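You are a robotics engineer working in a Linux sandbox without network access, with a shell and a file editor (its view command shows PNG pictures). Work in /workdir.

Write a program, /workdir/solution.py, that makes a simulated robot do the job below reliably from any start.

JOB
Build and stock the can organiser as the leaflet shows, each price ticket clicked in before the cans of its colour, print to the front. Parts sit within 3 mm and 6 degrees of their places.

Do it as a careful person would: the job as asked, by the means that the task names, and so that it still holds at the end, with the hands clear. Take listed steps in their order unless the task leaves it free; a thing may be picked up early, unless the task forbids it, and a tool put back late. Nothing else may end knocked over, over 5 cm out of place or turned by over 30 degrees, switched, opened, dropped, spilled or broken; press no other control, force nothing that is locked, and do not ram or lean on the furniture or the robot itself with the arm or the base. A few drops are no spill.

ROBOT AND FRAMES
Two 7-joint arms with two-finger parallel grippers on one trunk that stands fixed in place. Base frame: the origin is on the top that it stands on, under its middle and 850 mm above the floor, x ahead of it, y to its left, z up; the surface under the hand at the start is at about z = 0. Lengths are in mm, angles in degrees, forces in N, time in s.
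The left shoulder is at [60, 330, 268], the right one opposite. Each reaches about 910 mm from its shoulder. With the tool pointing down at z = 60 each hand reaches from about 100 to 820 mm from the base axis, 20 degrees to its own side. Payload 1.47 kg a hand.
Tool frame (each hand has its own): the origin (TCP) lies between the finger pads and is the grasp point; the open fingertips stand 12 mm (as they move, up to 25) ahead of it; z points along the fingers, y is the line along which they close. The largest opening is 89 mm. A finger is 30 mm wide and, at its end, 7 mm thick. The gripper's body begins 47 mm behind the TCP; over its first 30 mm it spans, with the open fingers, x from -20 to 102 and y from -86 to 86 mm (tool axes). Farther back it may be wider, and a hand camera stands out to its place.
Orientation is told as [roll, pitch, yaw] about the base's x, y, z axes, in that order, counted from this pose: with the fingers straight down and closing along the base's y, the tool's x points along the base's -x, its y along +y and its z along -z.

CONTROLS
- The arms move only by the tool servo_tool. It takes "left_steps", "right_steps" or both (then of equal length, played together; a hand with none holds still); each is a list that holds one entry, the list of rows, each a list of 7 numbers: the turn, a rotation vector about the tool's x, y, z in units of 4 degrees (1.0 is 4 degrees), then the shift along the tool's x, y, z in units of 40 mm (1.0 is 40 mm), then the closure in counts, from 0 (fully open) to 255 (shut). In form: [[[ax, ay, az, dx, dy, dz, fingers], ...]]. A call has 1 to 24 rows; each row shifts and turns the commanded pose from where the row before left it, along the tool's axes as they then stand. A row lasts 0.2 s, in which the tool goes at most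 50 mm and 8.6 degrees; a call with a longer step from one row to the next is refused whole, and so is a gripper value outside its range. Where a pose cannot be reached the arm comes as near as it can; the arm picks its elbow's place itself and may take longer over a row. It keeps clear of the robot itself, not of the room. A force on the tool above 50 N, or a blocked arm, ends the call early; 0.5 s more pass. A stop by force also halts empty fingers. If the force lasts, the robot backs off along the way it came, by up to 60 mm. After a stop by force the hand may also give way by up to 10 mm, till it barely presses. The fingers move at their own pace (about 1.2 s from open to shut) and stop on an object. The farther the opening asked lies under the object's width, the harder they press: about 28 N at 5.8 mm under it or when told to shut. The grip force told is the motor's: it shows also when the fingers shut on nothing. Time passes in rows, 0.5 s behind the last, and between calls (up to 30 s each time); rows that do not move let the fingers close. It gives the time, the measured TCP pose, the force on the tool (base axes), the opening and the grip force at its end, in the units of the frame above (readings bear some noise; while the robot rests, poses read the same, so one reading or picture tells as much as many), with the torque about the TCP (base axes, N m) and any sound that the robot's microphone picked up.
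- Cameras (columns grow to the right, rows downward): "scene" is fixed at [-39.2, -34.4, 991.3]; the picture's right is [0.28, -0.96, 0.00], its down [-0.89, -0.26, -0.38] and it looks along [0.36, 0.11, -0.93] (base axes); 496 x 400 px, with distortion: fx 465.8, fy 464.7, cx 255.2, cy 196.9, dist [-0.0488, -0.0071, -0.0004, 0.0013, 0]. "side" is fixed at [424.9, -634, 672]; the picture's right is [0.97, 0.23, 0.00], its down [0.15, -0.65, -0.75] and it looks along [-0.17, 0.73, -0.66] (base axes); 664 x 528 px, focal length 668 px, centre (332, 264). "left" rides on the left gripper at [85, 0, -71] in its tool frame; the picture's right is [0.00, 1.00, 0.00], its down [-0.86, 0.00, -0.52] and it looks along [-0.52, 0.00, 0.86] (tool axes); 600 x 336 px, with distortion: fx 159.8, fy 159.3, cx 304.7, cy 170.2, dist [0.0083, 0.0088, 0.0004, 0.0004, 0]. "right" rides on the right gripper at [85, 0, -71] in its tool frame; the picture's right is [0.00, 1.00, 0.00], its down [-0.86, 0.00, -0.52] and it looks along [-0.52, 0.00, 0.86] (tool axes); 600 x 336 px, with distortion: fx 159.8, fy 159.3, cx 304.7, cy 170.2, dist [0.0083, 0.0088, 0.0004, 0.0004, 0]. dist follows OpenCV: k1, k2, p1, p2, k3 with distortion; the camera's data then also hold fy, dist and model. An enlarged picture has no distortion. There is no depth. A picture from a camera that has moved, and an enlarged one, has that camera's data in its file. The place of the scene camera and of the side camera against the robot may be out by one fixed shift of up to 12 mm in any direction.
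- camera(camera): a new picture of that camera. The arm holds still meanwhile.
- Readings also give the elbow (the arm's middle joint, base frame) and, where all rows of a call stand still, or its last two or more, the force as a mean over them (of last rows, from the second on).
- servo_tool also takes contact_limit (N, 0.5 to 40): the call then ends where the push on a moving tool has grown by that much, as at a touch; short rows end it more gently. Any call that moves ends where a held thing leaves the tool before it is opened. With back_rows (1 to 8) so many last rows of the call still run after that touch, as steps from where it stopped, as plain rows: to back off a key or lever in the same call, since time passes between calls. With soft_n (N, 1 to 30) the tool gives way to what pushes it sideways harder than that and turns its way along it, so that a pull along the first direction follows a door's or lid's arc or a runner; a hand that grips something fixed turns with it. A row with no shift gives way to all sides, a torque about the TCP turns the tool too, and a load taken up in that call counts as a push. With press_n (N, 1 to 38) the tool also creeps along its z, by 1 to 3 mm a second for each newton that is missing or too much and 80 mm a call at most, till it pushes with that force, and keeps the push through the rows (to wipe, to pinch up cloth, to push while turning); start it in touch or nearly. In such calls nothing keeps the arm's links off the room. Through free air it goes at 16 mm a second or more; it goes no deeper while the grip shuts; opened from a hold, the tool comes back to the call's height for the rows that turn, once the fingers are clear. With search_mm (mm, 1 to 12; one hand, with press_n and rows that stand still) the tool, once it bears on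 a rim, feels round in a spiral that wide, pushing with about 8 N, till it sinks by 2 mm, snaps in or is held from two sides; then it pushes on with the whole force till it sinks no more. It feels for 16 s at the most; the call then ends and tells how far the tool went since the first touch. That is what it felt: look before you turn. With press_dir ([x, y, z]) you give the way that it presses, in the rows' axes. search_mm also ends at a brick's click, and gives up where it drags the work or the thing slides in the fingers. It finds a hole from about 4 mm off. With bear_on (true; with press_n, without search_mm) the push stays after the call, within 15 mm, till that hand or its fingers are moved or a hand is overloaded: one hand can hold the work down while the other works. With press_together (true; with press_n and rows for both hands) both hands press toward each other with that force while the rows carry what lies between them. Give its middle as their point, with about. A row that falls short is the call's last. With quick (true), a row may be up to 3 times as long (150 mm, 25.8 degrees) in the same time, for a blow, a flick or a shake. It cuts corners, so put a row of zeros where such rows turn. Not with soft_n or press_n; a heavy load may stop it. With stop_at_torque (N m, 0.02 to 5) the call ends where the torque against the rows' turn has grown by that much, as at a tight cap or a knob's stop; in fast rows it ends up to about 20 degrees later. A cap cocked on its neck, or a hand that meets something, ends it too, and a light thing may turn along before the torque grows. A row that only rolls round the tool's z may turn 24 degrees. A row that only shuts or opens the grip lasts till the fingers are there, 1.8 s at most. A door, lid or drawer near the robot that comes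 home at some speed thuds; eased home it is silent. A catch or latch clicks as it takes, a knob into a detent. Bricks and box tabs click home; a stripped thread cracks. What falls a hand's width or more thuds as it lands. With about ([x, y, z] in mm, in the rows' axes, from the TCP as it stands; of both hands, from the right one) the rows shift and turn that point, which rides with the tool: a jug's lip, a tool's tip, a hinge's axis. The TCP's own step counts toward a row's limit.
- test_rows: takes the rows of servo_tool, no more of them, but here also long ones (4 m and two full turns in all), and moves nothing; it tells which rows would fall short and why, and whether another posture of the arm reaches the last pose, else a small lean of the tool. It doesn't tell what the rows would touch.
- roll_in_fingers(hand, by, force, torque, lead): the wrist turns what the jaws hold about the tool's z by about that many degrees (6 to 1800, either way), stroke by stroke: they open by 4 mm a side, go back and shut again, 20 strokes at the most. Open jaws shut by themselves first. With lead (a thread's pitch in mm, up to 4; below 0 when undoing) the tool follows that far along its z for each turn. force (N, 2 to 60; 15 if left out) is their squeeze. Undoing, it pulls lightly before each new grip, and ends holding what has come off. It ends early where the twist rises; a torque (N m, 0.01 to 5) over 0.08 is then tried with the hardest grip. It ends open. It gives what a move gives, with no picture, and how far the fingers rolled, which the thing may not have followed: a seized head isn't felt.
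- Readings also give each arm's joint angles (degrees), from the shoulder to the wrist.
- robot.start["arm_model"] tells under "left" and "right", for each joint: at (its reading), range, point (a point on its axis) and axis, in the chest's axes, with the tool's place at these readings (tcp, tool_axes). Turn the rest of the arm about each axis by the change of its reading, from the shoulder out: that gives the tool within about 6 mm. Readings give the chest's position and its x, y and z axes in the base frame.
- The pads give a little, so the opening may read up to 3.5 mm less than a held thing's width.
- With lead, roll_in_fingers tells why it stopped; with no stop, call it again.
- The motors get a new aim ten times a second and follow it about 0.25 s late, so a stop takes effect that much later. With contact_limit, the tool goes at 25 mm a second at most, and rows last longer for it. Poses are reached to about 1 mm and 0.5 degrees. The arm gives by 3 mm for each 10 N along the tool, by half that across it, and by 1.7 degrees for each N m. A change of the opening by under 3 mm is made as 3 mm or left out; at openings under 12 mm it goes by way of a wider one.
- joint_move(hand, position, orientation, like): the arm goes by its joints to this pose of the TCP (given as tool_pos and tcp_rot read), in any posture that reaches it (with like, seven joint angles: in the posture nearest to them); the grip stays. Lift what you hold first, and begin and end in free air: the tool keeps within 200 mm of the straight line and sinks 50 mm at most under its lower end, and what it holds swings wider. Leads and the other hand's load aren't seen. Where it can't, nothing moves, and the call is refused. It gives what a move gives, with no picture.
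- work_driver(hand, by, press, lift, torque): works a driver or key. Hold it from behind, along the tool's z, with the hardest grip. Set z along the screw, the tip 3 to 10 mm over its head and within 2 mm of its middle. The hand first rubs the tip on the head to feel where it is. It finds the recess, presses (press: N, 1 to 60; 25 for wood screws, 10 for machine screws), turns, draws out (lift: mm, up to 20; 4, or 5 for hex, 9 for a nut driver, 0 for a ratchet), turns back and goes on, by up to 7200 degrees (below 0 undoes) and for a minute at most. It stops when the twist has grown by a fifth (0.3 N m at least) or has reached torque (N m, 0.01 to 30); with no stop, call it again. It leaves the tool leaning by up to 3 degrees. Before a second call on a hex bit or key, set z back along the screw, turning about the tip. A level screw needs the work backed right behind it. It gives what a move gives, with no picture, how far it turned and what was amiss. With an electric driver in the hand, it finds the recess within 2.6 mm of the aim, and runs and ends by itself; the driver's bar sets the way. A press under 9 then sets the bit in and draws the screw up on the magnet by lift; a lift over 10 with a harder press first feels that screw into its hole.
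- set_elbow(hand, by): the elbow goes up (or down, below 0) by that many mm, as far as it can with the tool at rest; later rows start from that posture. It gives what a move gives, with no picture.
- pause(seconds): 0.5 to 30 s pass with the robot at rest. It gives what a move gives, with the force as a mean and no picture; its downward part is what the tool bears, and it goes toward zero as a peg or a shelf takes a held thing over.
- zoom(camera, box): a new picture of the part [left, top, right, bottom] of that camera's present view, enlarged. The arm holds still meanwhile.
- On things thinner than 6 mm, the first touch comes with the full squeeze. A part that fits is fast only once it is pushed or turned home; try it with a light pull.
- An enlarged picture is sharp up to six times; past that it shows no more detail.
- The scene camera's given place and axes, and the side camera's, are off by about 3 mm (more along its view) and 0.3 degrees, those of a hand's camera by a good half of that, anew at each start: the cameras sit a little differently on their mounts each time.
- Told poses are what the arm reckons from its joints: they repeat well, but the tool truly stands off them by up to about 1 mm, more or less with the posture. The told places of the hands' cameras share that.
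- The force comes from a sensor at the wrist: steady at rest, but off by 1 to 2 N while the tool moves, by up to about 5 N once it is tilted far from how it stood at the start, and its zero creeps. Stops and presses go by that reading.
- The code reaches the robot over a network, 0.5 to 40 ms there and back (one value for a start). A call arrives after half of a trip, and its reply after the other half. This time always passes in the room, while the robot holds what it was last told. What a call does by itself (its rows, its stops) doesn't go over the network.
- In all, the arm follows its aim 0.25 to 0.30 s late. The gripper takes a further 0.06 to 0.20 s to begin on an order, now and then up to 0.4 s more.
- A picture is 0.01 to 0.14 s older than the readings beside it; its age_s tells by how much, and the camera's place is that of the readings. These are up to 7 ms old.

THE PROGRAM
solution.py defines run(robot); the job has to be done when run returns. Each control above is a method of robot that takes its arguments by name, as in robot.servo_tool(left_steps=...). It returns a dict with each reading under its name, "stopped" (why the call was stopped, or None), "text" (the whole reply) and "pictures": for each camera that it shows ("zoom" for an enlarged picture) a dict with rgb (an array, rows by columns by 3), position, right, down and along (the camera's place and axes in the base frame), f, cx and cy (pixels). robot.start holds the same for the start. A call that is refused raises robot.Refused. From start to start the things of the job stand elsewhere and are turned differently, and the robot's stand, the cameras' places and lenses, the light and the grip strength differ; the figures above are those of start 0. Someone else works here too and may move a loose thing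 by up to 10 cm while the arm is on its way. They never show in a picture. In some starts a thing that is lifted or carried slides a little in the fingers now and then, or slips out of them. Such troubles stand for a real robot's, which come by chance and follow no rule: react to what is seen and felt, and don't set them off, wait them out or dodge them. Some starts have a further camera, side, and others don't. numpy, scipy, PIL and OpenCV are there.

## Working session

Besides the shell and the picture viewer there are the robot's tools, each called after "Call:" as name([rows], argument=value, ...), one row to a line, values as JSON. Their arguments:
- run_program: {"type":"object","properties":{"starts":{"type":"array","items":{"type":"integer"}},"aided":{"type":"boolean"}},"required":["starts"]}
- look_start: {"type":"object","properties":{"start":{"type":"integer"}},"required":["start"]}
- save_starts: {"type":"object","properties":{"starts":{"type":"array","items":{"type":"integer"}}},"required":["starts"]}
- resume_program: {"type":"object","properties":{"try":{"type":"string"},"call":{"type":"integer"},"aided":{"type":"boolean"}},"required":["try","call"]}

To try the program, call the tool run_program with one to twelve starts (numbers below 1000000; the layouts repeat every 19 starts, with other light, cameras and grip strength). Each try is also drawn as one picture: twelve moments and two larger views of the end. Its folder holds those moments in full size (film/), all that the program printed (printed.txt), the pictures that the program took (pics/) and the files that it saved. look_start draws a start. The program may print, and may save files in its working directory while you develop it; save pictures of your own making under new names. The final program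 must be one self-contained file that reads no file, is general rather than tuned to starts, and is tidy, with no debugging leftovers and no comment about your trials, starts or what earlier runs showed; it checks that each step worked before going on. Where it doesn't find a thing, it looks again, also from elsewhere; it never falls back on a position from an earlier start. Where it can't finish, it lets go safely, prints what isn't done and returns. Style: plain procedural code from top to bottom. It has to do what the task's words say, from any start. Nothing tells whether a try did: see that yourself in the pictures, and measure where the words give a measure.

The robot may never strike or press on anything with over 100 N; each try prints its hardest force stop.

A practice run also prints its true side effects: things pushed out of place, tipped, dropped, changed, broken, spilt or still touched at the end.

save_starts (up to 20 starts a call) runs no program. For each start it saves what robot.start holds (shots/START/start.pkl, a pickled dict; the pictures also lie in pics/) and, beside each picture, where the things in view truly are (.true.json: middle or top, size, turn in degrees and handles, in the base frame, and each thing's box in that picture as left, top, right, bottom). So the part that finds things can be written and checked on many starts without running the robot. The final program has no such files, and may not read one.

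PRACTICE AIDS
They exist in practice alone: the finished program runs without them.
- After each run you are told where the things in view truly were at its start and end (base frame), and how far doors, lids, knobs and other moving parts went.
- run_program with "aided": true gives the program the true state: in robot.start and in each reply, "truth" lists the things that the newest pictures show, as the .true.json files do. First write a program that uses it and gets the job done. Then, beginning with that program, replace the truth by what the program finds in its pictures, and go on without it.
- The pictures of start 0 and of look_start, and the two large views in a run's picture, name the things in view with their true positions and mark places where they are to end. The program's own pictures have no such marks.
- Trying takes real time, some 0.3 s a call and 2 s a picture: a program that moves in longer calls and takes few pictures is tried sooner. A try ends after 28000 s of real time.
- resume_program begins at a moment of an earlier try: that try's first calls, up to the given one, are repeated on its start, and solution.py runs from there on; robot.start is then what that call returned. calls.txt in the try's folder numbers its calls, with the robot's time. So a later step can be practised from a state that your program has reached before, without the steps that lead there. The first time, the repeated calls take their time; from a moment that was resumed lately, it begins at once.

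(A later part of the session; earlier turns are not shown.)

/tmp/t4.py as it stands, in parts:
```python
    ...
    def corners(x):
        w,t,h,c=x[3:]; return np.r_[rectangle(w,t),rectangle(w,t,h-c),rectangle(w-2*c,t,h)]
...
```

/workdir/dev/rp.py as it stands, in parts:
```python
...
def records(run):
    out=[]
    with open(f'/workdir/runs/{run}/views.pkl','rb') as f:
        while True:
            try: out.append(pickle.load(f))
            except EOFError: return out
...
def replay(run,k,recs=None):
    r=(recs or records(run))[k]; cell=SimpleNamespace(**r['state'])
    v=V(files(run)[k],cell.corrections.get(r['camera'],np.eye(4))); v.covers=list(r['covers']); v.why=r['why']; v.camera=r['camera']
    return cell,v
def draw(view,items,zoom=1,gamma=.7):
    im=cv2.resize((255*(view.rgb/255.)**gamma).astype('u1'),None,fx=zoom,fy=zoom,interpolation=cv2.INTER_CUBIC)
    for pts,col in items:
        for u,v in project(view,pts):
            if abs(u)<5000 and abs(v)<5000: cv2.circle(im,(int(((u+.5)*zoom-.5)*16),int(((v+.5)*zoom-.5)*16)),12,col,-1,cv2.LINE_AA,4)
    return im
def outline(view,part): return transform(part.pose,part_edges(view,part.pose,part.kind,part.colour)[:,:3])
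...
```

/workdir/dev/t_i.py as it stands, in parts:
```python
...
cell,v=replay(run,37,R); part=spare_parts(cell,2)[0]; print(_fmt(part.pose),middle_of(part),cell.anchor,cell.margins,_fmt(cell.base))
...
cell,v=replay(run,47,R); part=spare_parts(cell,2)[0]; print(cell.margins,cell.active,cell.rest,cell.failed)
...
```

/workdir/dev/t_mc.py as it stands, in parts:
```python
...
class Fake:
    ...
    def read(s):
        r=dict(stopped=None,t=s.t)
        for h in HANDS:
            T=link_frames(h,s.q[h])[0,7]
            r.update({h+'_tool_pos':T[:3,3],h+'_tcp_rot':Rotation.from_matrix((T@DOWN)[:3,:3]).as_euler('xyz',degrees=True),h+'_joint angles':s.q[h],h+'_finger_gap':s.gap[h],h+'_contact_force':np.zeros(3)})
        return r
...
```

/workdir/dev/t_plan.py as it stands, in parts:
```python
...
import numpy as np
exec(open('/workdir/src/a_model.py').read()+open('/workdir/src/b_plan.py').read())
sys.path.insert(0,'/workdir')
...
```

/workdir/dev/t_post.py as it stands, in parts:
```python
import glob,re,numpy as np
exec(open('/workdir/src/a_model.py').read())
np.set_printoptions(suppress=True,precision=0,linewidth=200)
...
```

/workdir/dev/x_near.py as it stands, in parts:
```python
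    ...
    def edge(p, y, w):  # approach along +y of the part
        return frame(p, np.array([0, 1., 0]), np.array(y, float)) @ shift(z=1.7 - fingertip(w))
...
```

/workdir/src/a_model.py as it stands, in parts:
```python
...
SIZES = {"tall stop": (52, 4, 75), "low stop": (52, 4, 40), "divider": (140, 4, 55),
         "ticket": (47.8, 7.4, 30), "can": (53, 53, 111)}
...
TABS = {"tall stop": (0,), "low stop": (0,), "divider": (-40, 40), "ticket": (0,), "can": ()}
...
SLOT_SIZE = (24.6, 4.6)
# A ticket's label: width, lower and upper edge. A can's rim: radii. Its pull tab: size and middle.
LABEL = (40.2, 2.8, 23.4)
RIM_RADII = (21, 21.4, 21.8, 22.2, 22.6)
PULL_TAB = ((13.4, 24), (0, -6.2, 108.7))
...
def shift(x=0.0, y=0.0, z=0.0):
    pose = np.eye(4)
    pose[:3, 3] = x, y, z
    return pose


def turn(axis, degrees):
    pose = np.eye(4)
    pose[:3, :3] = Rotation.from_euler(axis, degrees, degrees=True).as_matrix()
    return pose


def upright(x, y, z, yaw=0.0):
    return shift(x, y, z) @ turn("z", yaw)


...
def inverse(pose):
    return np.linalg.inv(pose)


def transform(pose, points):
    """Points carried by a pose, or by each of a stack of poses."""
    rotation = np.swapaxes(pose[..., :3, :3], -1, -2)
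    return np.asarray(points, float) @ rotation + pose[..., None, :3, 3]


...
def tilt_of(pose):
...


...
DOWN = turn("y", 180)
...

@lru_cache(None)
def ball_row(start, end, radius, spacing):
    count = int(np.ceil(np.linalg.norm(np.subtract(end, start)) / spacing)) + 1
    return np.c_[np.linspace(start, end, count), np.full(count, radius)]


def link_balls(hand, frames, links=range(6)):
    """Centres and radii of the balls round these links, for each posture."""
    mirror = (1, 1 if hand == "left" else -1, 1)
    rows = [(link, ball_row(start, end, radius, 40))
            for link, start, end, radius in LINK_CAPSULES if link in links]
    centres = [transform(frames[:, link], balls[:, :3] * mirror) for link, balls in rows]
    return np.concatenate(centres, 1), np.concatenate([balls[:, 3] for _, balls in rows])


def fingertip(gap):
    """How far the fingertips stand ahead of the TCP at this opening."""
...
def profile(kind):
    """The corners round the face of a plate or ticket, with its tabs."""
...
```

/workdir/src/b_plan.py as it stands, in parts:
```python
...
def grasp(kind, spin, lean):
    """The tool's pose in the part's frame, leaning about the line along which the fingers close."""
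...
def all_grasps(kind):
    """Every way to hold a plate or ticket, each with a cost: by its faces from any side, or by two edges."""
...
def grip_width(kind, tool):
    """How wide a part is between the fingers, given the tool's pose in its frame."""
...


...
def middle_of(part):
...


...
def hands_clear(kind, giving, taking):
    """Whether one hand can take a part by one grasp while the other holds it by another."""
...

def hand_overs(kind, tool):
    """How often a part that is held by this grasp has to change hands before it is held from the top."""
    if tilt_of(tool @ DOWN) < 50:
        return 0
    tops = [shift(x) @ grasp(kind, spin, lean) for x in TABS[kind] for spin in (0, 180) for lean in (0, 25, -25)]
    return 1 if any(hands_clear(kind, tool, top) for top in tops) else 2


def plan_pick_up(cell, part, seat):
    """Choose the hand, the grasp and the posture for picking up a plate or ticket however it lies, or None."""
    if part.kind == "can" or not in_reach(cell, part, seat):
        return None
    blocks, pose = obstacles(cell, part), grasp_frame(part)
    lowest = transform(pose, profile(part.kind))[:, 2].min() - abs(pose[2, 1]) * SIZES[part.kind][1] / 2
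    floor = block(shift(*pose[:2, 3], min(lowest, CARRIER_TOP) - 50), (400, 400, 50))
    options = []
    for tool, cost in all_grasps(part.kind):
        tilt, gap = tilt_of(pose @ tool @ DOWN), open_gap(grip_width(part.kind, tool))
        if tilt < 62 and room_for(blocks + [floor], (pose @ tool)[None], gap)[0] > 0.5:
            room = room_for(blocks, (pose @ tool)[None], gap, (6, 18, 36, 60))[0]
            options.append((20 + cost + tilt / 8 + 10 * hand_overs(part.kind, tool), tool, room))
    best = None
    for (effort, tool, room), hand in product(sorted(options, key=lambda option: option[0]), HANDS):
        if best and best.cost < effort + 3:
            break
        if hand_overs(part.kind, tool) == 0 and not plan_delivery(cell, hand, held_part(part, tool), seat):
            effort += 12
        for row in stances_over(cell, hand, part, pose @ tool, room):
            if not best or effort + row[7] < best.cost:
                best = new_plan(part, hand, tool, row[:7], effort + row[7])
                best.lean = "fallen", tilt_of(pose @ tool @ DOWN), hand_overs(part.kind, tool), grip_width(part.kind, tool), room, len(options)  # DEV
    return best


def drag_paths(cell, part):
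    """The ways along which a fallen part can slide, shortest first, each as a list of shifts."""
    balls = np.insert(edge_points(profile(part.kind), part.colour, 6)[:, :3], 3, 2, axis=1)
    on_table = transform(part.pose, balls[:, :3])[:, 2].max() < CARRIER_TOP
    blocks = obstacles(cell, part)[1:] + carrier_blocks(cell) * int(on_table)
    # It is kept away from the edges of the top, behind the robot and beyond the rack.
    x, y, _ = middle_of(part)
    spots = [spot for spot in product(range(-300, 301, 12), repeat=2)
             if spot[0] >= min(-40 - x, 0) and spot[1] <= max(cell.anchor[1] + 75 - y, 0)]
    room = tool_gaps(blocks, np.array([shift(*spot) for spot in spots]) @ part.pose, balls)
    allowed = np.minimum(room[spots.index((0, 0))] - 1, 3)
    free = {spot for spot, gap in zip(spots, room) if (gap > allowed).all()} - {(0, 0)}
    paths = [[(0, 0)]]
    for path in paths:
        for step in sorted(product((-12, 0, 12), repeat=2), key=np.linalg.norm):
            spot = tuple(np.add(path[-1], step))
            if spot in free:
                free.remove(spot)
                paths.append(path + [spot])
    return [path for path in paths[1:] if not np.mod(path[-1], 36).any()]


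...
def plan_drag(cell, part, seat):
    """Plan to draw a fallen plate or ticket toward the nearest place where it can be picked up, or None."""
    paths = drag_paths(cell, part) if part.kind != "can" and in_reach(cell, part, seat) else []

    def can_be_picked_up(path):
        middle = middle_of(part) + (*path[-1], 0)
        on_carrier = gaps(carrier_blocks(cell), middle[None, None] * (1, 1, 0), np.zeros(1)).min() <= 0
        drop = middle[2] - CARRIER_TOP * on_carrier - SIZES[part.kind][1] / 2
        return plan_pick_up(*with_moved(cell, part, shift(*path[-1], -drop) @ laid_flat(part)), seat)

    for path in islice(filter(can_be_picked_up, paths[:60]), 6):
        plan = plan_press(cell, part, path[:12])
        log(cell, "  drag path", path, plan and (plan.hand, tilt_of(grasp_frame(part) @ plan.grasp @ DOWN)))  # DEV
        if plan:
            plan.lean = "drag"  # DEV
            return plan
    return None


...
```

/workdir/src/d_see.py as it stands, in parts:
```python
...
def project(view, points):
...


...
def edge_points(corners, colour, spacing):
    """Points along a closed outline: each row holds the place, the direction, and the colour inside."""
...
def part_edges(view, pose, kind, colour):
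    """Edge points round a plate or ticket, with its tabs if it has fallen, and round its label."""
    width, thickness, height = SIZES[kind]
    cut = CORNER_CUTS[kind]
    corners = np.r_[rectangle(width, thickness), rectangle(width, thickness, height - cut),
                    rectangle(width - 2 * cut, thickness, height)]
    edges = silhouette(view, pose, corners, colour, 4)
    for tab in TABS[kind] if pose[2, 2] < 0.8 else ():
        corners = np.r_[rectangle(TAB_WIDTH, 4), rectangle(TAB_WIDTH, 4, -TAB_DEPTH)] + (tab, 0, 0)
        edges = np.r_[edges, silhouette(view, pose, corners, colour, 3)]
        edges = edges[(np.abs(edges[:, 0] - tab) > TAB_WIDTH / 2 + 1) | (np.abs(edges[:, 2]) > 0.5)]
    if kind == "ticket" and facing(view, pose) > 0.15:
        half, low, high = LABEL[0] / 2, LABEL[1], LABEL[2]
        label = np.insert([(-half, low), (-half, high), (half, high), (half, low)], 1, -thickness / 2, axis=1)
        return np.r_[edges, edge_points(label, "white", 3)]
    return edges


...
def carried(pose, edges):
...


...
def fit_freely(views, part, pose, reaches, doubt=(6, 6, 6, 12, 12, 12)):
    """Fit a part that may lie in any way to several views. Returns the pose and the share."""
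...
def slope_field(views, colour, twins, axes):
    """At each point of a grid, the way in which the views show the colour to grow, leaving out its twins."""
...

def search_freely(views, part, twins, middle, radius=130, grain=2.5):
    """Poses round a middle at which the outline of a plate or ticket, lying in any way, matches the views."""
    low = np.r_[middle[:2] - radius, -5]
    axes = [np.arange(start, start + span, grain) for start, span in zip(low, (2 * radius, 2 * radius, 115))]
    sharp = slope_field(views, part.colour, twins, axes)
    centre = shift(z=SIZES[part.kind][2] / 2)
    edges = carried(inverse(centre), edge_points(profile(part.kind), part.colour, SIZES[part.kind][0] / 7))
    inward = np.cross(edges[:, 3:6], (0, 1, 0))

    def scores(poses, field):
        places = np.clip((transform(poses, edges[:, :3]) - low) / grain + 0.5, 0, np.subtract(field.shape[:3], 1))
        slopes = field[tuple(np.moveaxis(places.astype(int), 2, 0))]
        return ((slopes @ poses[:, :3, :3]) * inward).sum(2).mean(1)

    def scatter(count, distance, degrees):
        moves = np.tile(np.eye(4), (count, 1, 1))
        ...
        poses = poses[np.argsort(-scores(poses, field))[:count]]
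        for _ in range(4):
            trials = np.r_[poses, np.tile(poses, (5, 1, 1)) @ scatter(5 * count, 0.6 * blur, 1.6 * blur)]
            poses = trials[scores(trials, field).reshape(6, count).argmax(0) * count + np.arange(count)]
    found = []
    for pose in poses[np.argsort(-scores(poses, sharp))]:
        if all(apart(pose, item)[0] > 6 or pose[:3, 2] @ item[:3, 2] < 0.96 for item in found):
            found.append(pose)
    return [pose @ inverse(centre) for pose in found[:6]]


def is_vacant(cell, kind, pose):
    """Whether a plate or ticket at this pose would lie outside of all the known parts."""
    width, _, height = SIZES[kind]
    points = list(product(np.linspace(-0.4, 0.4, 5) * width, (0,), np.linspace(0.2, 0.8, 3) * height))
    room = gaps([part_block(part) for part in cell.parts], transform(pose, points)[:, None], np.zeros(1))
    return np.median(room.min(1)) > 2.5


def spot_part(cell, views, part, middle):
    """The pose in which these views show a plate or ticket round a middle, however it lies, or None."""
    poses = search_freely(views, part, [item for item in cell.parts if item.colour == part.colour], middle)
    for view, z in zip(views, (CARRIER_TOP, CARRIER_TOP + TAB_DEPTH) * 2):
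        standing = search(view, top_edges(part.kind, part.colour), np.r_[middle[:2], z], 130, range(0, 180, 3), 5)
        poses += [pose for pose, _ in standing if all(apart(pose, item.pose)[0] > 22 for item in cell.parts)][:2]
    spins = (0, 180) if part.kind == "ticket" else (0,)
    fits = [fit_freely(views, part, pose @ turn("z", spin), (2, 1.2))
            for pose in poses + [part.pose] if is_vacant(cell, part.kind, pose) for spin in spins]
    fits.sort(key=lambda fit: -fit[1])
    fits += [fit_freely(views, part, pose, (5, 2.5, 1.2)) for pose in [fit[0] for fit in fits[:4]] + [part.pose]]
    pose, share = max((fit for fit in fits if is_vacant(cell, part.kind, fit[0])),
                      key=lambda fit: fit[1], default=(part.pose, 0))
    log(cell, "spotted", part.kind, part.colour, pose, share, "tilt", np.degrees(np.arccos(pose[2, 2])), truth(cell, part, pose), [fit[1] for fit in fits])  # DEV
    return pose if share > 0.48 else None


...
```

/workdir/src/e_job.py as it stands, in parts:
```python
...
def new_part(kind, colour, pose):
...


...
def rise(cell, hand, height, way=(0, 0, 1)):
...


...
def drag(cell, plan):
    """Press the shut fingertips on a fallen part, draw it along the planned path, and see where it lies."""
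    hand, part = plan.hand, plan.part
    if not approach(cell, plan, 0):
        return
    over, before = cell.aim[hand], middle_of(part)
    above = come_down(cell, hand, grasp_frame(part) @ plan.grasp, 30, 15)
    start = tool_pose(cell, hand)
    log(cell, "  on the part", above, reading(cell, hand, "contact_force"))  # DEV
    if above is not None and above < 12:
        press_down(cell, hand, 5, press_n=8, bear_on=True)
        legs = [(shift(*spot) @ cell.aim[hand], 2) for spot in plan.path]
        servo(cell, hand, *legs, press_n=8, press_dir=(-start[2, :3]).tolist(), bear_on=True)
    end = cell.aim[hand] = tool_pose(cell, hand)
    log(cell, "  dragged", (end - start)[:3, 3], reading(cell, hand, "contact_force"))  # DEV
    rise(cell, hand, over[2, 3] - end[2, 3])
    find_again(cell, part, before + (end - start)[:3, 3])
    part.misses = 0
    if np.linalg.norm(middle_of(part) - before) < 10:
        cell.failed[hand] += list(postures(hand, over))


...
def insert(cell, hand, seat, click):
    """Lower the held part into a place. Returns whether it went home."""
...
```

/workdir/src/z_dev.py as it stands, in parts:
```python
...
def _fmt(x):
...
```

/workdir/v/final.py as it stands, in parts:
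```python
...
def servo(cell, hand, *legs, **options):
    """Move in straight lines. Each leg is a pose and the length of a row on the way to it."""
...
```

```bash
cd /workdir && export OMP_NUM_THREADS=1 OPENBLAS_NUM_THREADS=1; grep -A12 '#640 v115 *reached' runs/033_start4/log.txt | cut -c1-200; cat > dev/t_h.py <<'EOF'
exec(open('/workdir/dev/rp.py').read())
from collections import Counter
for kind in ('ticket','low stop','tall stop','divider'):
    t=time.time()
    G=[g for g,_ in all_grasps(kind)]
    n=[hand_overs(kind,g) for g in G]
    mids=[g for g,k in zip(G,n) if k<2]
    dead=[g for g,k in zip(G,n) if k==2 and not any(hands_clear(kind,g,m) for m in mids)]
    print(kind,len(G),Counter(n),'dead',len(dead),time.time()-t)
    for g in dead[:40:4]: print('   ',np.round(g[:3,3],1),np.round(g[:3,2],2),grip_width(kind,g))
EOF
python3 dev/t_h.py
```

```text
 986 #640 v115   reached -0.33 (-0.40 0.80 -0.70)
 987 #641 v115 ~  grip 8.0 (-0.40 0.70 -0.40)
 987 #641 v115 ~  grip 8.0 (-0.40 0.70 -0.40)
 989 #642 v115 NO DELIVERY None
 989 #642 v115   hand-over options 0 ()
 989 #642 v115 TROUBLE 18 no hand can bring the ticket to its place
1005 #647 v115 ~  let go (-0.50 1.2 0.20)
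1016 #653 v115 end 2488.5
ticket 222 Counter({2: 131, 0: 50, 1: 41}) dead 20 0.31673145294189453
    [19.9  0.  15. ] [-1.  0. -0.] 7.4
    [19.   0.  19.2] [-0.91  0.   -0.42] 7.4
    [-19.    0.   19.2] [ 0.91  0.   -0.42] 7.4
    [ 0.  13.3  3. ] [ 0. -1.  0.] 47.8
    [  0.  -13.3  15. ] [0. 1. 0.] 47.8
low stop 228 Counter({2: 116, 0: 56, 1: 56}) dead 14 0.3303854465484619
    [22.  0. 20.] [-1.  0. -0.] 4
    [19.1  0.  12.9] [-0.71  0.    0.71] 4
    [-21.1   0.   24.2] [ 0.91  0.   -0.42] 4
    [ 0.  12.7  3. ] [ 0. -1.  0.] 52
tall stop 228 Counter({2: 88, 1: 84, 0: 56}) dead 0 0.16956162452697754
divider 190 Counter({1: 86, 0: 80, 2: 24}) dead 0 0.13000059127807617
```

```bash
cd /workdir && cp -r src src_bak_033 && python3 - <<'EOF'
import re
def sub(f,a,b):
    s=open(f).read(); assert s.count(a)==1,(f,a,s.count(a)); open(f,'w').write(s.replace(a,b))
B='src/b_plan.py'; D='src/d_see.py'; E='src/e_job.py'; A='src/a_model.py'
sub(B,'''def hand_overs(kind, tool):
    """How often a part that is held by this grasp has to change hands before it is held from the top."""
    if tilt_of(tool @ DOWN) < 50:
        return 0
    tops = [shift(x) @ grasp(kind, spin, lean) for x in TABS[kind] for spin in (0, 180) for lean in (0, 25, -25)]
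    return 1 if any(hands_clear(kind, tool, top) for top in tops) else 2
''','''@lru_cache(None)
def relay_grasps(kind):
    """The grasps from the top, and the grasps from which a part can be passed on to one of those."""
    tops = [shift(x) @ grasp(kind, spin, lean) for x, spin, lean in product(TABS[kind], (0, 180), (0, 25, -25))]
    return tops, [tool for tool, _ in all_grasps(kind) if any(hands_clear(kind, tool, top) for top in tops)]


def hand_overs(kind, tool):
    """How often a part that is held by this grasp has to change hands before it is held from the top."""
    if tilt_of(tool @ DOWN) < 50:
        return 0
    for count, grasps in enumerate(relay_grasps(kind), 1):
        if any(hands_clear(kind, tool, taking) for taking in grasps):
            return count
    return np.inf
''')
sub(B,'''        if best and best.cost < effort + 3:
            break
''','''        if effort + 3 > (best.cost if best else 1e3):
            break
''')
sub(B,'''    return [path for path in paths[1:] if not np.mod(path[-1], 36).any()]
''','''    paths = [path for path in paths[:560] if len(path) > 2]
    return paths[::len(paths) // 60 + 1]
''')
sub(B,'"""The ways along which a fallen part can slide, shortest first, each as a list of shifts."""','"""Some ways along which a fallen part can slide, shortest first, each as a list of shifts."""')
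sub(B,'paths[:60]), 6)','paths), 6)')
sub(E,'''    rise(cell, hand, over[2, 3] - end[2, 3])
    find_again''','''    rise(cell, hand, over[2, 3] - end[2, 3])
    servo(cell, hand, (over, 35))
    find_again''')
# label search
sub(D,'''        half, low, high = LABEL[0] / 2, LABEL[1], LABEL[2]
        label = np.insert([(-half, low), (-half, high), (half, high), (half, low)], 1, -thickness / 2, axis=1)
        return np.r_[edges, edge_points(label, "white", 3)]
''','''        return np.r_[edges, edge_points(LABEL, "white", 3)]
''')
sub(A,'''# A ticket's label: width, lower and upper edge. A can's rim: radii. Its pull tab: size and middle.
LABEL = (40.2, 2.8, 23.4)
''','''# A ticket's label: corners. A can's rim: radii. Its pull tab: size and middle.
LABEL = np.array([(-20.1, -3.7, 2.8), (-20.1, -3.7, 23.4), (20.1, -3.7, 23.4), (20.1, -3.7, 2.8)])
''')
sub(D,'''def search_freely(views, part, twins, middle, radius=130, grain=2.5):
    """Poses round a middle at which the outline of a plate or ticket, lying in any way, matches the views."""
''','''def search_freely(views, outline, colour, twins, middle, radius=130, grain=2.5):
    """Poses round a middle at which an outline on a part's face, lying in any way, matches the views."""
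''')
sub(D,'''    sharp = slope_field(views, part.colour, twins, axes)
    centre = shift(z=SIZES[part.kind][2] / 2)
    edges = carried(inverse(centre), edge_points(profile(part.kind), part.colour, SIZES[part.kind][0] / 7))
''','''    sharp = slope_field(views, colour, twins, axes)
    centre = shift(z=outline[:, 2].max() / 2)
    edges = carried(inverse(centre), edge_points(outline, colour, np.ptp(outline[:, 0]) / 7))
''')
sub(D,'''    poses = search_freely(views, part, [item for item in cell.parts if item.colour == part.colour], middle)
''','''    twins = [item for item in cell.parts if item.colour == part.colour]
    poses = search_freely(views, profile(part.kind), part.colour, twins, middle)
    if part.kind == "ticket":
        poses += search_freely(views, LABEL[::-1], "white", cell.parts, middle)
''')
EOF
export OMP_NUM_THREADS=1 OPENBLAS_NUM_THREADS=1
grep -n 'LOST ticket\|spotted ticket' runs/0{26,27,32,33}_start*/log.txt | cut -c1-150
```

```text
runs/026_start15/log.txt:201: 604 #431 v79 LOST ticket orange <245.1 -65.1 16.0|-94.2> None (snap thud)
runs/026_start15/log.txt:203: 632 #452 v84 spotted ticket orange <254.9 -66.0 21.3|-94.1> 0.88 tilt 95.5  (0.88 0.88 0.87 0.87 0.87 0.85 0.84 0.84 0.8
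runs/027_start11/log.txt:213: 535 #410 v79 LOST ticket orange <251.0 -224.9 16.0|-91.3> None (snap thud)
runs/027_start11/log.txt:215: 558 #429 v84 spotted ticket orange <204.6 -219.8 0.8|91.8> 0.58 tilt 3.7  (0.58 0.58 0.40 0.39 0.37 0.35 0.35 0.34 0.31 
runs/027_start14/log.txt:252: 737 #521 v93 LOST ticket black <199.8 -156.6 16.0|-89.9> None (snap)
runs/027_start14/log.txt:253: 762 #541 v98 spotted ticket black <199.0 -213.6 16.6|-86.5> 0.37 tilt 119.9  (0.37 0.28 0.28 0.28 0.25 0.25 0.24 0.24 0.
runs/027_start14/log.txt:254: 791 #553 v102 spotted ticket black <324.8 -43.3 20.0|176.7> 0.54 tilt 26.2  (0.54 0.52 0.46 0.46 0.42 0.42 0.41 0.35 0.3
runs/027_start14/log.txt:257: 810 #557 v103 LOST ticket black <324.8 -43.3 20.0|176.7> None (snap)
runs/027_start14/log.txt:258: 827 #574 v108 spotted ticket black <310.1 -10.6 1.0|179.9> 0.50 tilt 8.8  (0.42 0.29 0.28 0.28 0.27 0.26 0.25 0.24 0.24 
runs/032_start0/log.txt:228: 838 #518 v110 LOST ticket blue <195.6 -135.0 16.0|-86.7> (112.8 86.1 159.2) ()
runs/032_start0/log.txt:229: 851 #530 v114 spotted ticket blue <122.6 91.5 4.9|-91.3> 0.74 tilt 90.2  (0.73 0.71 0.70 0.70 0.66 0.66 0.64 0.59 0.59 0.
runs/032_start0/log.txt:298:1158 #675 v132 LOST ticket orange <206.8 57.6 18.0|-89.9> (206.8 57.6 18.0) ()
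runs/032_start0/log.txt:299:1181 #687 v136 spotted ticket orange <193.5 64.1 23.1|-89.7> 0.84 tilt 92.7 true d(29.5 -8.1 10.4) yaw 0 tilt 0 (0.84 0.84
runs/032_start0/log.txt:342:1347 #777 v145 LOST ticket black <205.9 122.9 18.0|-89.7> (205.9 122.9 18.0) ()
runs/032_start0/log.txt:343:1361 #789 v149 spotted ticket black <215.6 133.5 20.6|15.8> 0.46 tilt 110.0 true d(15.2 -4.2 2.8) yaw -6 tilt 90 (0.42 0.4
runs/032_start0/log.txt:344:1384 #802 v153 spotted ticket black <216.7 97.0 29.8|175.4> 0.49 tilt 90.7 true d(13.4 13.1 -9.7) yaw 13 tilt 90 (0.47 0.4
runs/032_start0/log.txt:349:1409 #811 v154 LOST ticket black <216.7 97.0 29.8|175.4> None ()
runs/032_start0/log.txt:350:1434 #831 v159 spotted ticket black <217.2 97.3 32.1|175.8> 0.43 tilt 89.2 true d(13.2 12.7 -12.2) yaw 13 tilt 90 (0.43 0.
runs/032_start0/log.txt:351:1460 #844 v163 spotted ticket black <214.6 136.3 13.8|5.9> 0.54 tilt 97.0 true d(16.7 -6.4 7.4) yaw 3 tilt 90 (0.53 0.51 0
runs/032_start0/log.txt:355:1487 #853 v164 LOST ticket black <214.6 136.3 13.8|5.9> None ()
runs/032_start0/log.txt:356:1510 #873 v169 spotted ticket black <215.5 136.6 19.4|11.6> 0.47 tilt 69.4 true d(14.4 -7.3 -2.9) yaw -2 tilt 90 (0.47 0.4
runs/032_start0/log.txt:357:1535 #886 v173 spotted ticket black <214.4 136.9 14.9|8.3> 0.53 tilt 98.7 true d(16.7 -7.1 6.6) yaw 0 tilt 90 (0.52 0.50 0
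runs/032_start0/log.txt:361:1558 #894 v174 LOST ticket black <214.4 136.9 14.9|8.3> None ()
runs/032_start0/log.txt:362:1582 #914 v179 spotted ticket black <212.9 135.2 9.3|1.2> 0.49 tilt 92.4 true d(18.5 -5.2 11.1) yaw 7 tilt 90 (0.47 0.45 0
runs/032_start0/log.txt:366:1606 #922 v180 LOST ticket black <212.9 135.2 9.3|1.2> None ()
runs/032_start0/log.txt:367:1631 #942 v185 spotted ticket black <217.3 130.3 27.8|-4.6> 0.49 tilt 95.7 true d(14.1 -0.30 -6.8) yaw 13 tilt 90 (0.48 0.
runs/032_start0/log.txt:370:1657 #951 v186 LOST ticket black <217.3 130.3 27.8|-4.6> None ()
runs/032_start0/log.txt:371:1681 #971 v191 spotted ticket black <215.5 138.0 20.2|13.5> 0.43 tilt 66.2 true d(14.5 -8.9 -4.2) yaw -4 tilt 90 (0.43 0.4
runs/032_start0/log.txt:372:1705 #984 v195 spotted ticket black <217.0 96.9 30.5|175.7> 0.52 tilt 90.2 true d(13.3 13.1 -10.4) yaw 13 tilt 90 (0.52 0.
runs/032_start0/log.txt:375:1728 #992 v196 LOST ticket black <217.0 96.9 30.5|175.7> None ()
runs/032_start0/log.txt:376:1752 #1012 v201 spotted ticket black <217.4 97.3 32.4|176.8> 0.46 tilt 89.9 true d(13.1 12.7 -12.5) yaw 12 tilt 90 (0.46 0
runs/032_start0/log.txt:377:1781 #1025 v205 spotted ticket black <217.0 97.2 31.4|175.9> 0.51 tilt 92.0 true d(13.2 12.8 -11.0) yaw 13 tilt 90 (0.51 0
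runs/032_start0/log.txt:380:1806 #1033 v206 LOST ticket black <217.0 97.2 31.4|175.9> None ()
runs/032_start0/log.txt:381:1832 #1053 v211 spotted ticket black <216.1 137.9 25.3|11.9> 0.47 tilt 72.9 true d(14.1 -8.4 -8.2) yaw -2 tilt 90 (0.42 0.
runs/032_start0/log.txt:382:1859 #1066 v215 spotted ticket black <215.5 136.5 17.1|6.9> 0.51 tilt 99.5 true d(15.8 -6.6 4.5) yaw 2 tilt 90 (0.51 0.47 
runs/032_start0/log.txt:386:1891 #1075 v216 LOST ticket black <215.5 136.5 17.1|6.9> None ()
runs/032_start0/log.txt:387:1916 #1095 v221 spotted ticket black <216.0 135.4 14.2|1.4> 0.47 tilt 94.2 true d(15.5 -5.4 6.6) yaw 7 tilt 90 (0.46 0.43 
runs/032_start0/log.txt:388:1942 #1108 v225 spotted ticket black <215.7 136.4 14.8|5.3> 0.57 tilt 98.8 true d(16.0 -6.6 6.7) yaw 3 tilt 90 (0.57 0.50 
runs/032_start0/log.txt:392:1965 #1116 v226 LOST ticket black <215.7 136.4 14.8|5.3> None ()
runs/032_start0/log.txt:393:1990 #1136 v231 spotted ticket black <214.5 135.8 13.9|2.5> 0.44 tilt 91.7 true d(16.4 -5.8 6.4) yaw 6 tilt 90 (0.44 0.43 
runs/032_start0/log.txt:394:2014 #1149 v235 spotted ticket black <214.9 136.4 14.2|5.7> 0.56 tilt 96.8 true d(16.4 -6.5 7.0) yaw 3 tilt 90 (0.56 0.51 
runs/032_start0/log.txt:398:2038 #1157 v236 LOST ticket black <214.9 136.4 14.2|5.7> None ()
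runs/032_start0/log.txt:399:2063 #1177 v241 spotted ticket black <218.0 99.5 33.5|-178.2> 0.47 tilt 98.3 true d(12.8 10.6 -12.1) yaw 7 tilt 90 (0.46 0
runs/032_start0/log.txt:400:2086 #1190 v245 spotted ticket black <215.0 137.0 15.2|7.2> 0.51 tilt 99.1 true d(16.4 -7.2 6.4) yaw 1 tilt 90 (0.51 0.49 
runs/032_start0/log.txt:406:2124 #1202 v246 LOST ticket black <215.2 137.2 15.3|7.3> (142.6 122.5 4.2) ()
runs/032_start0/log.txt:407:2146 #1219 v250 spotted ticket black <134.3 117.7 14.1|88.2> 0.78 tilt 75.3 true d(33.0 1.6 0.40) yaw -78 tilt 92 (0.78 0.
runs/032_start12/log.txt:443:1333 #733 v157 LOST ticket black <199.2 -57.7 16.0|-90.0> (202.1 237.0 258.3) (snap)
runs/032_start12/log.txt:444:1350 #745 v161 spotted ticket black <211.2 275.1 13.9|-80.8> 0.47 tilt 90.0  (0.47 0.41 0.40 0.33 0.32 0.31 0.29 0.29 0.2
runs/032_start12/log.txt:445:1373 #758 v165 spotted ticket black <202.9 15.6 3.6|-90.0> 0.43 tilt 75.4  (0.40 0.38 0.38 0.35 0.35 0.32 0.30 0.29 0.29 
runs/032_start12/log.txt:446:1405 #773 v169 spotted ticket black <144.2 -103.5 13.2|90.9> 0.35 tilt 25.7  (0.30 0.27 0.27 0.27 0.25 0.23 0.23 0.23 0.2
runs/032_start12/log.txt:447:1433 #788 v173 spotted ticket black <143.2 357.9 28.7|126.5> 0.75 tilt 152.9  (0.75 0.49 0.49 0.39 0.39 0.37 0.36 0.36 0.
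runs/032_start15/log.txt:289: 900 #591 v99 LOST ticket orange <245.0 -64.9 16.0|-94.2> (142.5 93.8 159.9) (snap)
runs/032_start15/log.txt:290: 914 #603 v103 spotted ticket orange <139.5 115.4 5.1|39.5> 0.86 tilt 93.6  (0.86 0.85 0.83 0.77 0.75 0.75 0.71 0.62 0.45
runs/032_start18/log.txt:315: 935 #523 v108 LOST ticket blue <202.3 -127.5 16.0|-91.7> None ()
runs/032_start18/log.txt:317: 952 #538 v113 spotted ticket blue <187.2 -156.8 15.8|-90.7> 0.79 tilt 0.67  (0.79 0.77 0.76 0.76 0.74 0.73 0.65 0.65 0.6
runs/032_start18/log.txt:325: 984 #553 v114 LOST ticket blue <187.8 -156.4 15.8|-90.6> (50.5 96.5 158.9) ()
runs/032_start18/log.txt:326:1010 #571 v118 spotted ticket blue <62.4 114.9 5.4|137.8> 0.73 tilt 92.7  (0.72 0.72 0.72 0.72 0.71 0.66 0.48 0.45 0.45 0
runs/032_start4/log.txt:323:1228 #764 v145 LOST ticket orange <200.5 -79.1 16.0|-89.9> (330.0 270.9 258.3) (snap)
runs/032_start4/log.txt:324:1254 #784 v149 spotted ticket orange <288.9 259.9 23.1|91.3> 0.72 tilt 82.9 true d(-23.8 1.9 8.7) yaw 0 tilt 0 (0.72 0.72 
runs/032_start7/log.txt:233: 709 #481 v86 LOST ticket orange <201.5 -228.5 16.0|-90.0> (357.2 53.7 258.7) (snap)
runs/032_start7/log.txt:234: 722 #493 v90 spotted ticket orange <312.4 38.2 23.4|-1.3> 0.83 tilt 92.9  (0.83 0.82 0.82 0.82 0.81 0.81 0.80 0.78 0.78 0
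runs/033_start12/log.txt:256: 802 #541 v100 LOST ticket orange <199.9 -129.7 16.0|-90.1> None (snap thud)
runs/033_start12/log.txt:258: 827 #560 v105 spotted ticket orange <217.7 -124.3 21.0|-52.9> 0.83 tilt 91.6  (0.83 0.81 0.80 0.80 0.80 0.80 0.79 0.78 0
runs/033_start18/log.txt:248: 898 #590 v102 LOST ticket black <199.2 -198.8 16.0|-92.2> None (snap thud)
runs/033_start18/log.txt:249: 922 #609 v107 spotted ticket black <198.2 -246.6 22.9|-90.3> 0.41 tilt 3.5  (0.41 0.38 0.35 0.29 0.28 0.28 0.26 0.25 0.2
runs/033_start18/log.txt:250: 950 #621 v111 spotted ticket black <321.8 -51.6 18.6|76.9> 0.41 tilt 6.7  (0.41 0.36 0.35 0.30 0.27 0.27 0.26 0.26 0.26 
runs/033_start18/log.txt:251: 977 #633 v115 spotted ticket black <127.4 -298.7 27.6|89.4> 0.40 tilt 16.3  (0.36 0.35 0.34 0.33 0.33 0.32 0.32 0.30 0.3
runs/033_start18/log.txt:252:1014 #650 v119 spotted ticket black <195.1 -258.8 31.5|85.7> 0.52 tilt 8.7  (0.52 0.52 0.49 0.48 0.47 0.45 0.43 0.42 0.40
runs/033_start18/log.txt:255:1034 #654 v120 LOST ticket black <195.1 -258.8 31.5|85.7> None (snap thud)
runs/033_start18/log.txt:256:1059 #673 v125 spotted ticket black <201.0 -258.4 35.3|-93.9> 0.44 tilt 15.1  (0.38 0.38 0.37 0.32 0.32 0.29 0.29 0.27 0.
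runs/033_start18/log.txt:257:1082 #685 v129 spotted ticket black <368.8 -309.5 26.5|105.5> 0.48 tilt 1.5  (0.48 0.42 0.38 0.34 0.32 0.31 0.30 0.30 0.2
runs/033_start4/log.txt:284: 918 #601 v105 LOST ticket black <200.2 -7.8 16.0|-90.0> None (snap thud)
runs/033_start4/log.txt:285: 938 #616 v110 spotted ticket black <204.4 -62.8 23.7|-87.1> 0.35 tilt 25.6  (0.34 0.33 0.32 0.31 0.27 0.24 0.23 0.23 0.22
runs/033_start4/log.txt:286: 968 #633 v114 spotted ticket black <198.4 -44.6 38.9|-19.3> 0.60 tilt 88.0  (0.59 0.52 0.43 0.38 0.32 0.30 0.30 0.26 0.24
runs/033_start7/log.txt:231: 751 #517 v92 LOST ticket orange <201.3 -229.1 16.0|-89.9> None (snap thud)
runs/033_start7/log.txt:233: 775 #536 v97 spotted ticket orange <202.6 -233.5 25.4|-90.4> 0.93 tilt 0.80  (0.93 0.93 0.91 0.90 0.90 0.89 0.84 0.63 0.6
```

```bash
cd /workdir && export OMP_NUM_THREADS=1 OPENBLAS_NUM_THREADS=1; cat > dev/t_s.py <<'EOF'
exec(open('/workdir/dev/rp.py').read())
cases=[('027_start14',98,'black',(199.8,-156.6)),('033_start18',107,'black',(199,-199)),('033_start18',125,'black',(195,-258)),('033_start4',110,'black',(200,-8)),('032_start0',149,'black',(206,123)),('032_start12',161,'black',(202,237)),('027_start11',84,'orange',(251,-225)),('033_start7',97,'orange',(201,-229))]
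ims=[]
for run,b,colour,mid in cases[int(sys.argv[1])::2]:
    R=records(run)
    cv=[replay(run,k,R) for k in range(b-3,b+1)]
    cell=cv[-1][0]; views=[v for _,v in cv]
    part=new_part('ticket',colour,upright(*mid,16,-90))
    t=time.time()
    pose=spot_part(cell,views,part,np.r_[mid,16])
    print(run,time.time()-t,flush=True)
    if pose is not None: part.pose=pose
    for v in views:
        im=draw(v,[(outline(v,part),(255,0,0))],2)
        u,w=(project(v,[middle_of(part)])[0]*2).astype(int)
        im=np.pad(im,((300,300),(300,300),(0,0)))
        u,w=np.clip(u,-100,im.shape[1]-500),np.clip(w,-100,im.shape[0]-500)
        ims.append(im[w+200:w+400,u+200:u+400])
from PIL import Image
Image.fromarray(np.vstack([np.hstack(ims[i:i+4]) for i in range(0,len(ims),4)])).save(f'/workdir/v/s{sys.argv[1]}.png')
EOF
(python3 dev/t_s.py 0 > /tmp/s0.txt 2>&1 &); python3 dev/t_s.py 1 > /tmp/s1.txt 2>&1; sleep 8; cut -c1-200 /tmp/s0.txt /tmp/s1.txt; python3 -c "
from PIL import Image; import numpy as np
Image.fromarray(np.hstack([np.array(Image.open('v/s%d.png'%i)) for i in (0,1)])).save('v/a.png')"
```

```text
spotted ticket black <201.4 -215.1 11.2|-88.4> 0.38 tilt 105.1  (0.38 0.37 0.36 0.32 0.29 0.29 0.28 0.28 0.28 0.26 0.25 0.25 0.25 0.25 0.25 0.25 0.24 0.24 0.23 0.22 0.20 0.20 0.19 0.18 0.18 0.18 0.18 
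027_start14 17.600261449813843
spotted ticket black <171.0 -273.1 -2.8|-89.9> 0.42 tilt 82.4  (0.42 0.40 0.40 0.39 0.38 0.36 0.34 0.32 0.29 0.29 0.28 0.28 0.28 0.27 0.26 0.26 0.24 0.24 0.23 0.23 0.22 0.22 0.22 0.21 0.21 0.18 0.18 0
033_start18 15.53168773651123
spotted ticket black <219.0 134.0 35.2|-4.8> 0.45 tilt 98.1 true d(12.2 -4.1 -13.8) yaw 13 tilt 90 (0.40 0.38 0.38 0.35 0.35 0.33 0.32 0.31 0.30 0.30 0.28 0.27 0.27 0.25 0.25 0.24 0.24 0.23 0.23 0.23 
032_start0 14.702607154846191
spotted ticket orange <204.6 -219.7 0.8|91.6> 0.58 tilt 3.9  (0.58 0.39 0.36 0.35 0.33 0.33 0.32 0.32 0.31 0.31 0.31 0.30 0.29 0.28 0.28 0.28 0.27 0.26 0.25 0.20 0.16 0.16 0.15 0.13 0.12 0.12 0.12 0.1
027_start11 12.829060792922974
spotted ticket black <171.6 -272.9 -0.3|-89.7> 0.43 tilt 88.5  (0.43 0.41 0.39 0.35 0.35 0.34 0.34 0.33 0.31 0.30 0.29 0.26 0.25 0.24 0.24 0.24 0.24 0.23 0.22 0.22 0.21 0.21 0.21 0.21 0.20 0.19 0.19 0
033_start18 19.137037992477417
spotted ticket black <298.1 -104.6 24.9|84.2> 0.43 tilt 1.4  (0.43 0.43 0.42 0.40 0.36 0.33 0.31 0.30 0.30 0.30 0.30 0.28 0.26 0.24 0.24 0.24 0.23 0.23 0.23 0.23 0.23 0.21 0.20 0.20 0.19 0.19 0.19 0.1
033_start4 14.26483964920044
spotted ticket black <210.8 274.6 11.2|-82.6> 0.48 tilt 89.9  (0.48 0.47 0.45 0.39 0.32 0.32 0.32 0.31 0.30 0.29 0.27 0.26 0.25 0.25 0.25 0.25 0.25 0.24 0.23 0.23 0.23 0.22 0.22 0.22 0.22 0.21 0.20 0.
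032_start12 14.313735246658325
spotted ticket orange <202.6 -233.5 25.4|-90.3> 0.93 tilt 0.81  (0.93 0.91 0.90 0.89 0.89 0.88 0.82 0.64 0.61 0.61 0.60 0.60 0.58 0.58 0.53 0.47 0.39 0.38 0.34 0.34 0.28 0.27 0.26 0.26 0.26 0.24 0.21 
033_start7 11.606709003448486
```

View /workdir/v/a.png

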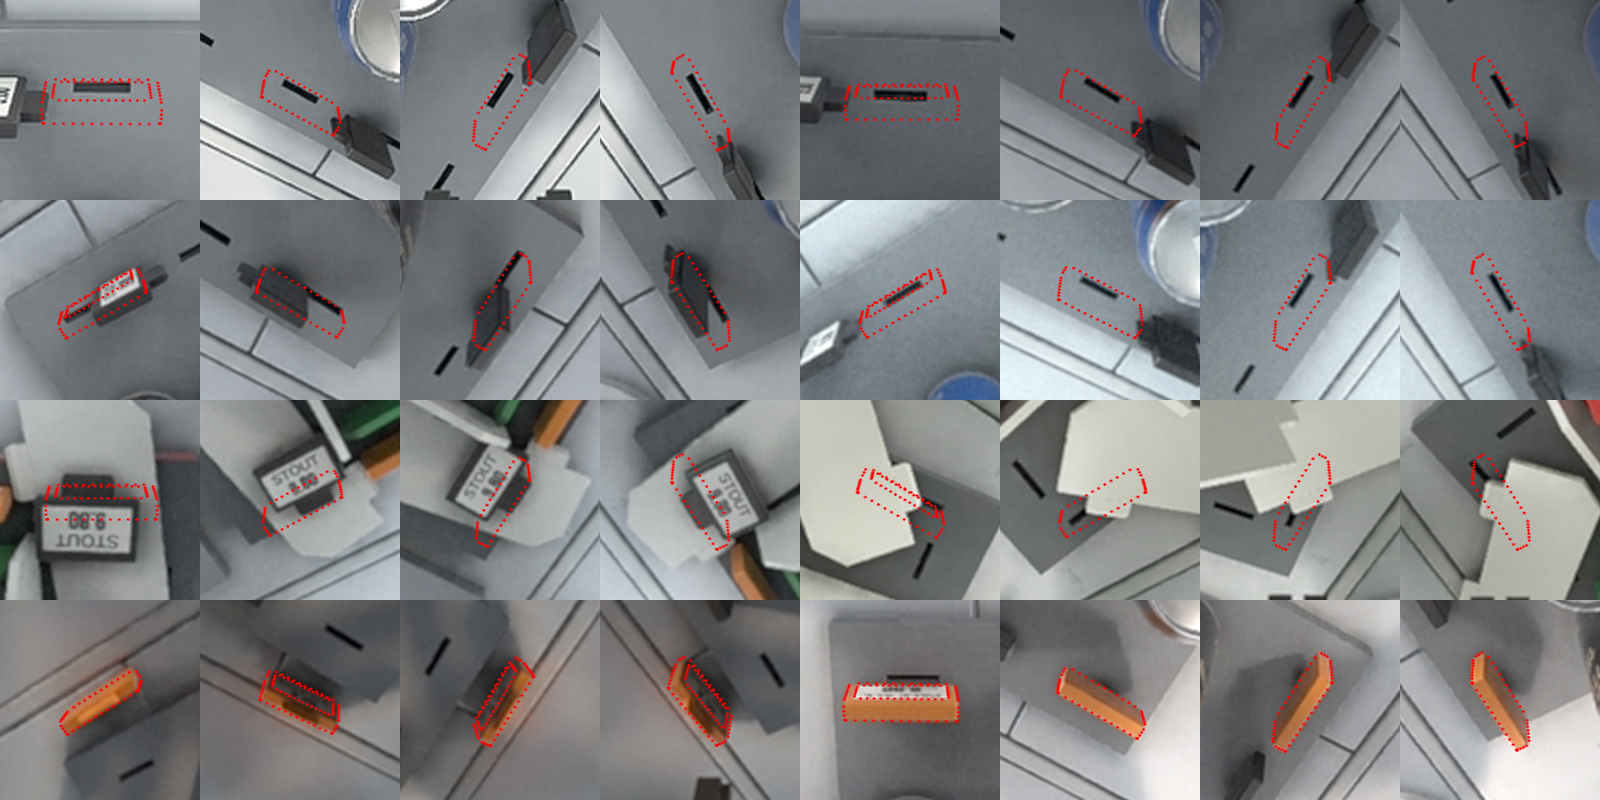

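```bash
cd /workdir && export OMP_NUM_THREADS=1 OPENBLAS_NUM_THREADS=1; cat > dev/t_s2.py <<'EOF'
exec(open('/workdir/dev/rp.py').read())
import inspect as _i
src=open('/workdir/src/d_see.py').read()
a=src.index('def search_freely'); b=src.index('def is_vacant')
exec(src[a:b].replace('found[:6]','found[:60]'))
cases=[('027_start14',98,(199.8,-156.6),(200,-195)),('033_start18',107,(199,-199),(199,-240)),('033_start4',110,(200,-8),(199,-45))]
for run,b,mid,guess in cases:
    R=records(run)
    cv=[replay(run,k,R) for k in range(b-3,b+1)]
    cell=cv[-1][0]; views=[v for _,v in cv]
    part=new_part('ticket','black',upright(*mid,16,-90))
    best=(None,0)
    for dy in range(-12,13,6):
      for yaw in (-100,-90,-80):
        for sg in (90,-90):
          for sp in (0,180):
            p=upright(guess[0],guess[1]+dy,40,yaw)@turn('y',sg)@turn('z',sp)@shift(z=-15)
            if p[1,2]>0: continue
            f=fit_freely(views,part,p,(5,2.5,1.2))
            if f[1]>best[1]: best=f
    T=best[0]; print(run,'true',_fmt(T),tilt_of(T),best[1])
    for name,poses in (('outline',search_freely(views,profile('ticket'),'black',[i for i in cell.parts if i.colour=='black'],np.r_[mid,16])),('label',search_freely(views,LABEL[::-1],'white',cell.parts,np.r_[mid,16]))):
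        d=[(np.linalg.norm(transform(p,[(0,0,15)])-transform(T,[(0,0,15)])),np.degrees(np.arccos(p[:3,2]@T[:3,2]))) for p in poses]
        print('  ',name,len(poses),[(i,round(x),round(y)) for i,(x,y) in enumerate(d) if x<12])
EOF
python3 dev/t_s2.py
```

```text
027_start14 true <198.4 -188.9 38.8|-30.6> 89.39412225797663 0.5703703703703704
   outline 19 [(0, 7, 128), (2, 4, 128), (3, 9, 128), (4, 6, 111), (6, 5, 113), (8, 6, 71), (9, 4, 85), (11, 10, 126), (12, 2, 78), (13, 4, 126), (14, 7, 113), (16, 5, 77), (17, 4, 93), (18, 4, 128)]
   label 29 []
033_start18 true <195.4 -232.2 38.4|-27.3> 89.08285681867955 0.5814814814814815
   outline 24 [(0, 7, 123), (2, 6, 128), (5, 10, 91), (7, 12, 110), (9, 6, 122), (10, 6, 103), (13, 5, 130), (14, 3, 96), (17, 7, 93), (18, 6, 127), (20, 5, 127)]
   label 36 []
033_start4 true <198.3 -43.6 39.0|-174.0> 89.91873416842368 0.5703703703703704
   outline 11 [(2, 7, 123), (5, 10, 92), (6, 7, 97), (7, 3, 113), (10, 4, 97)]
   label 19 []
```

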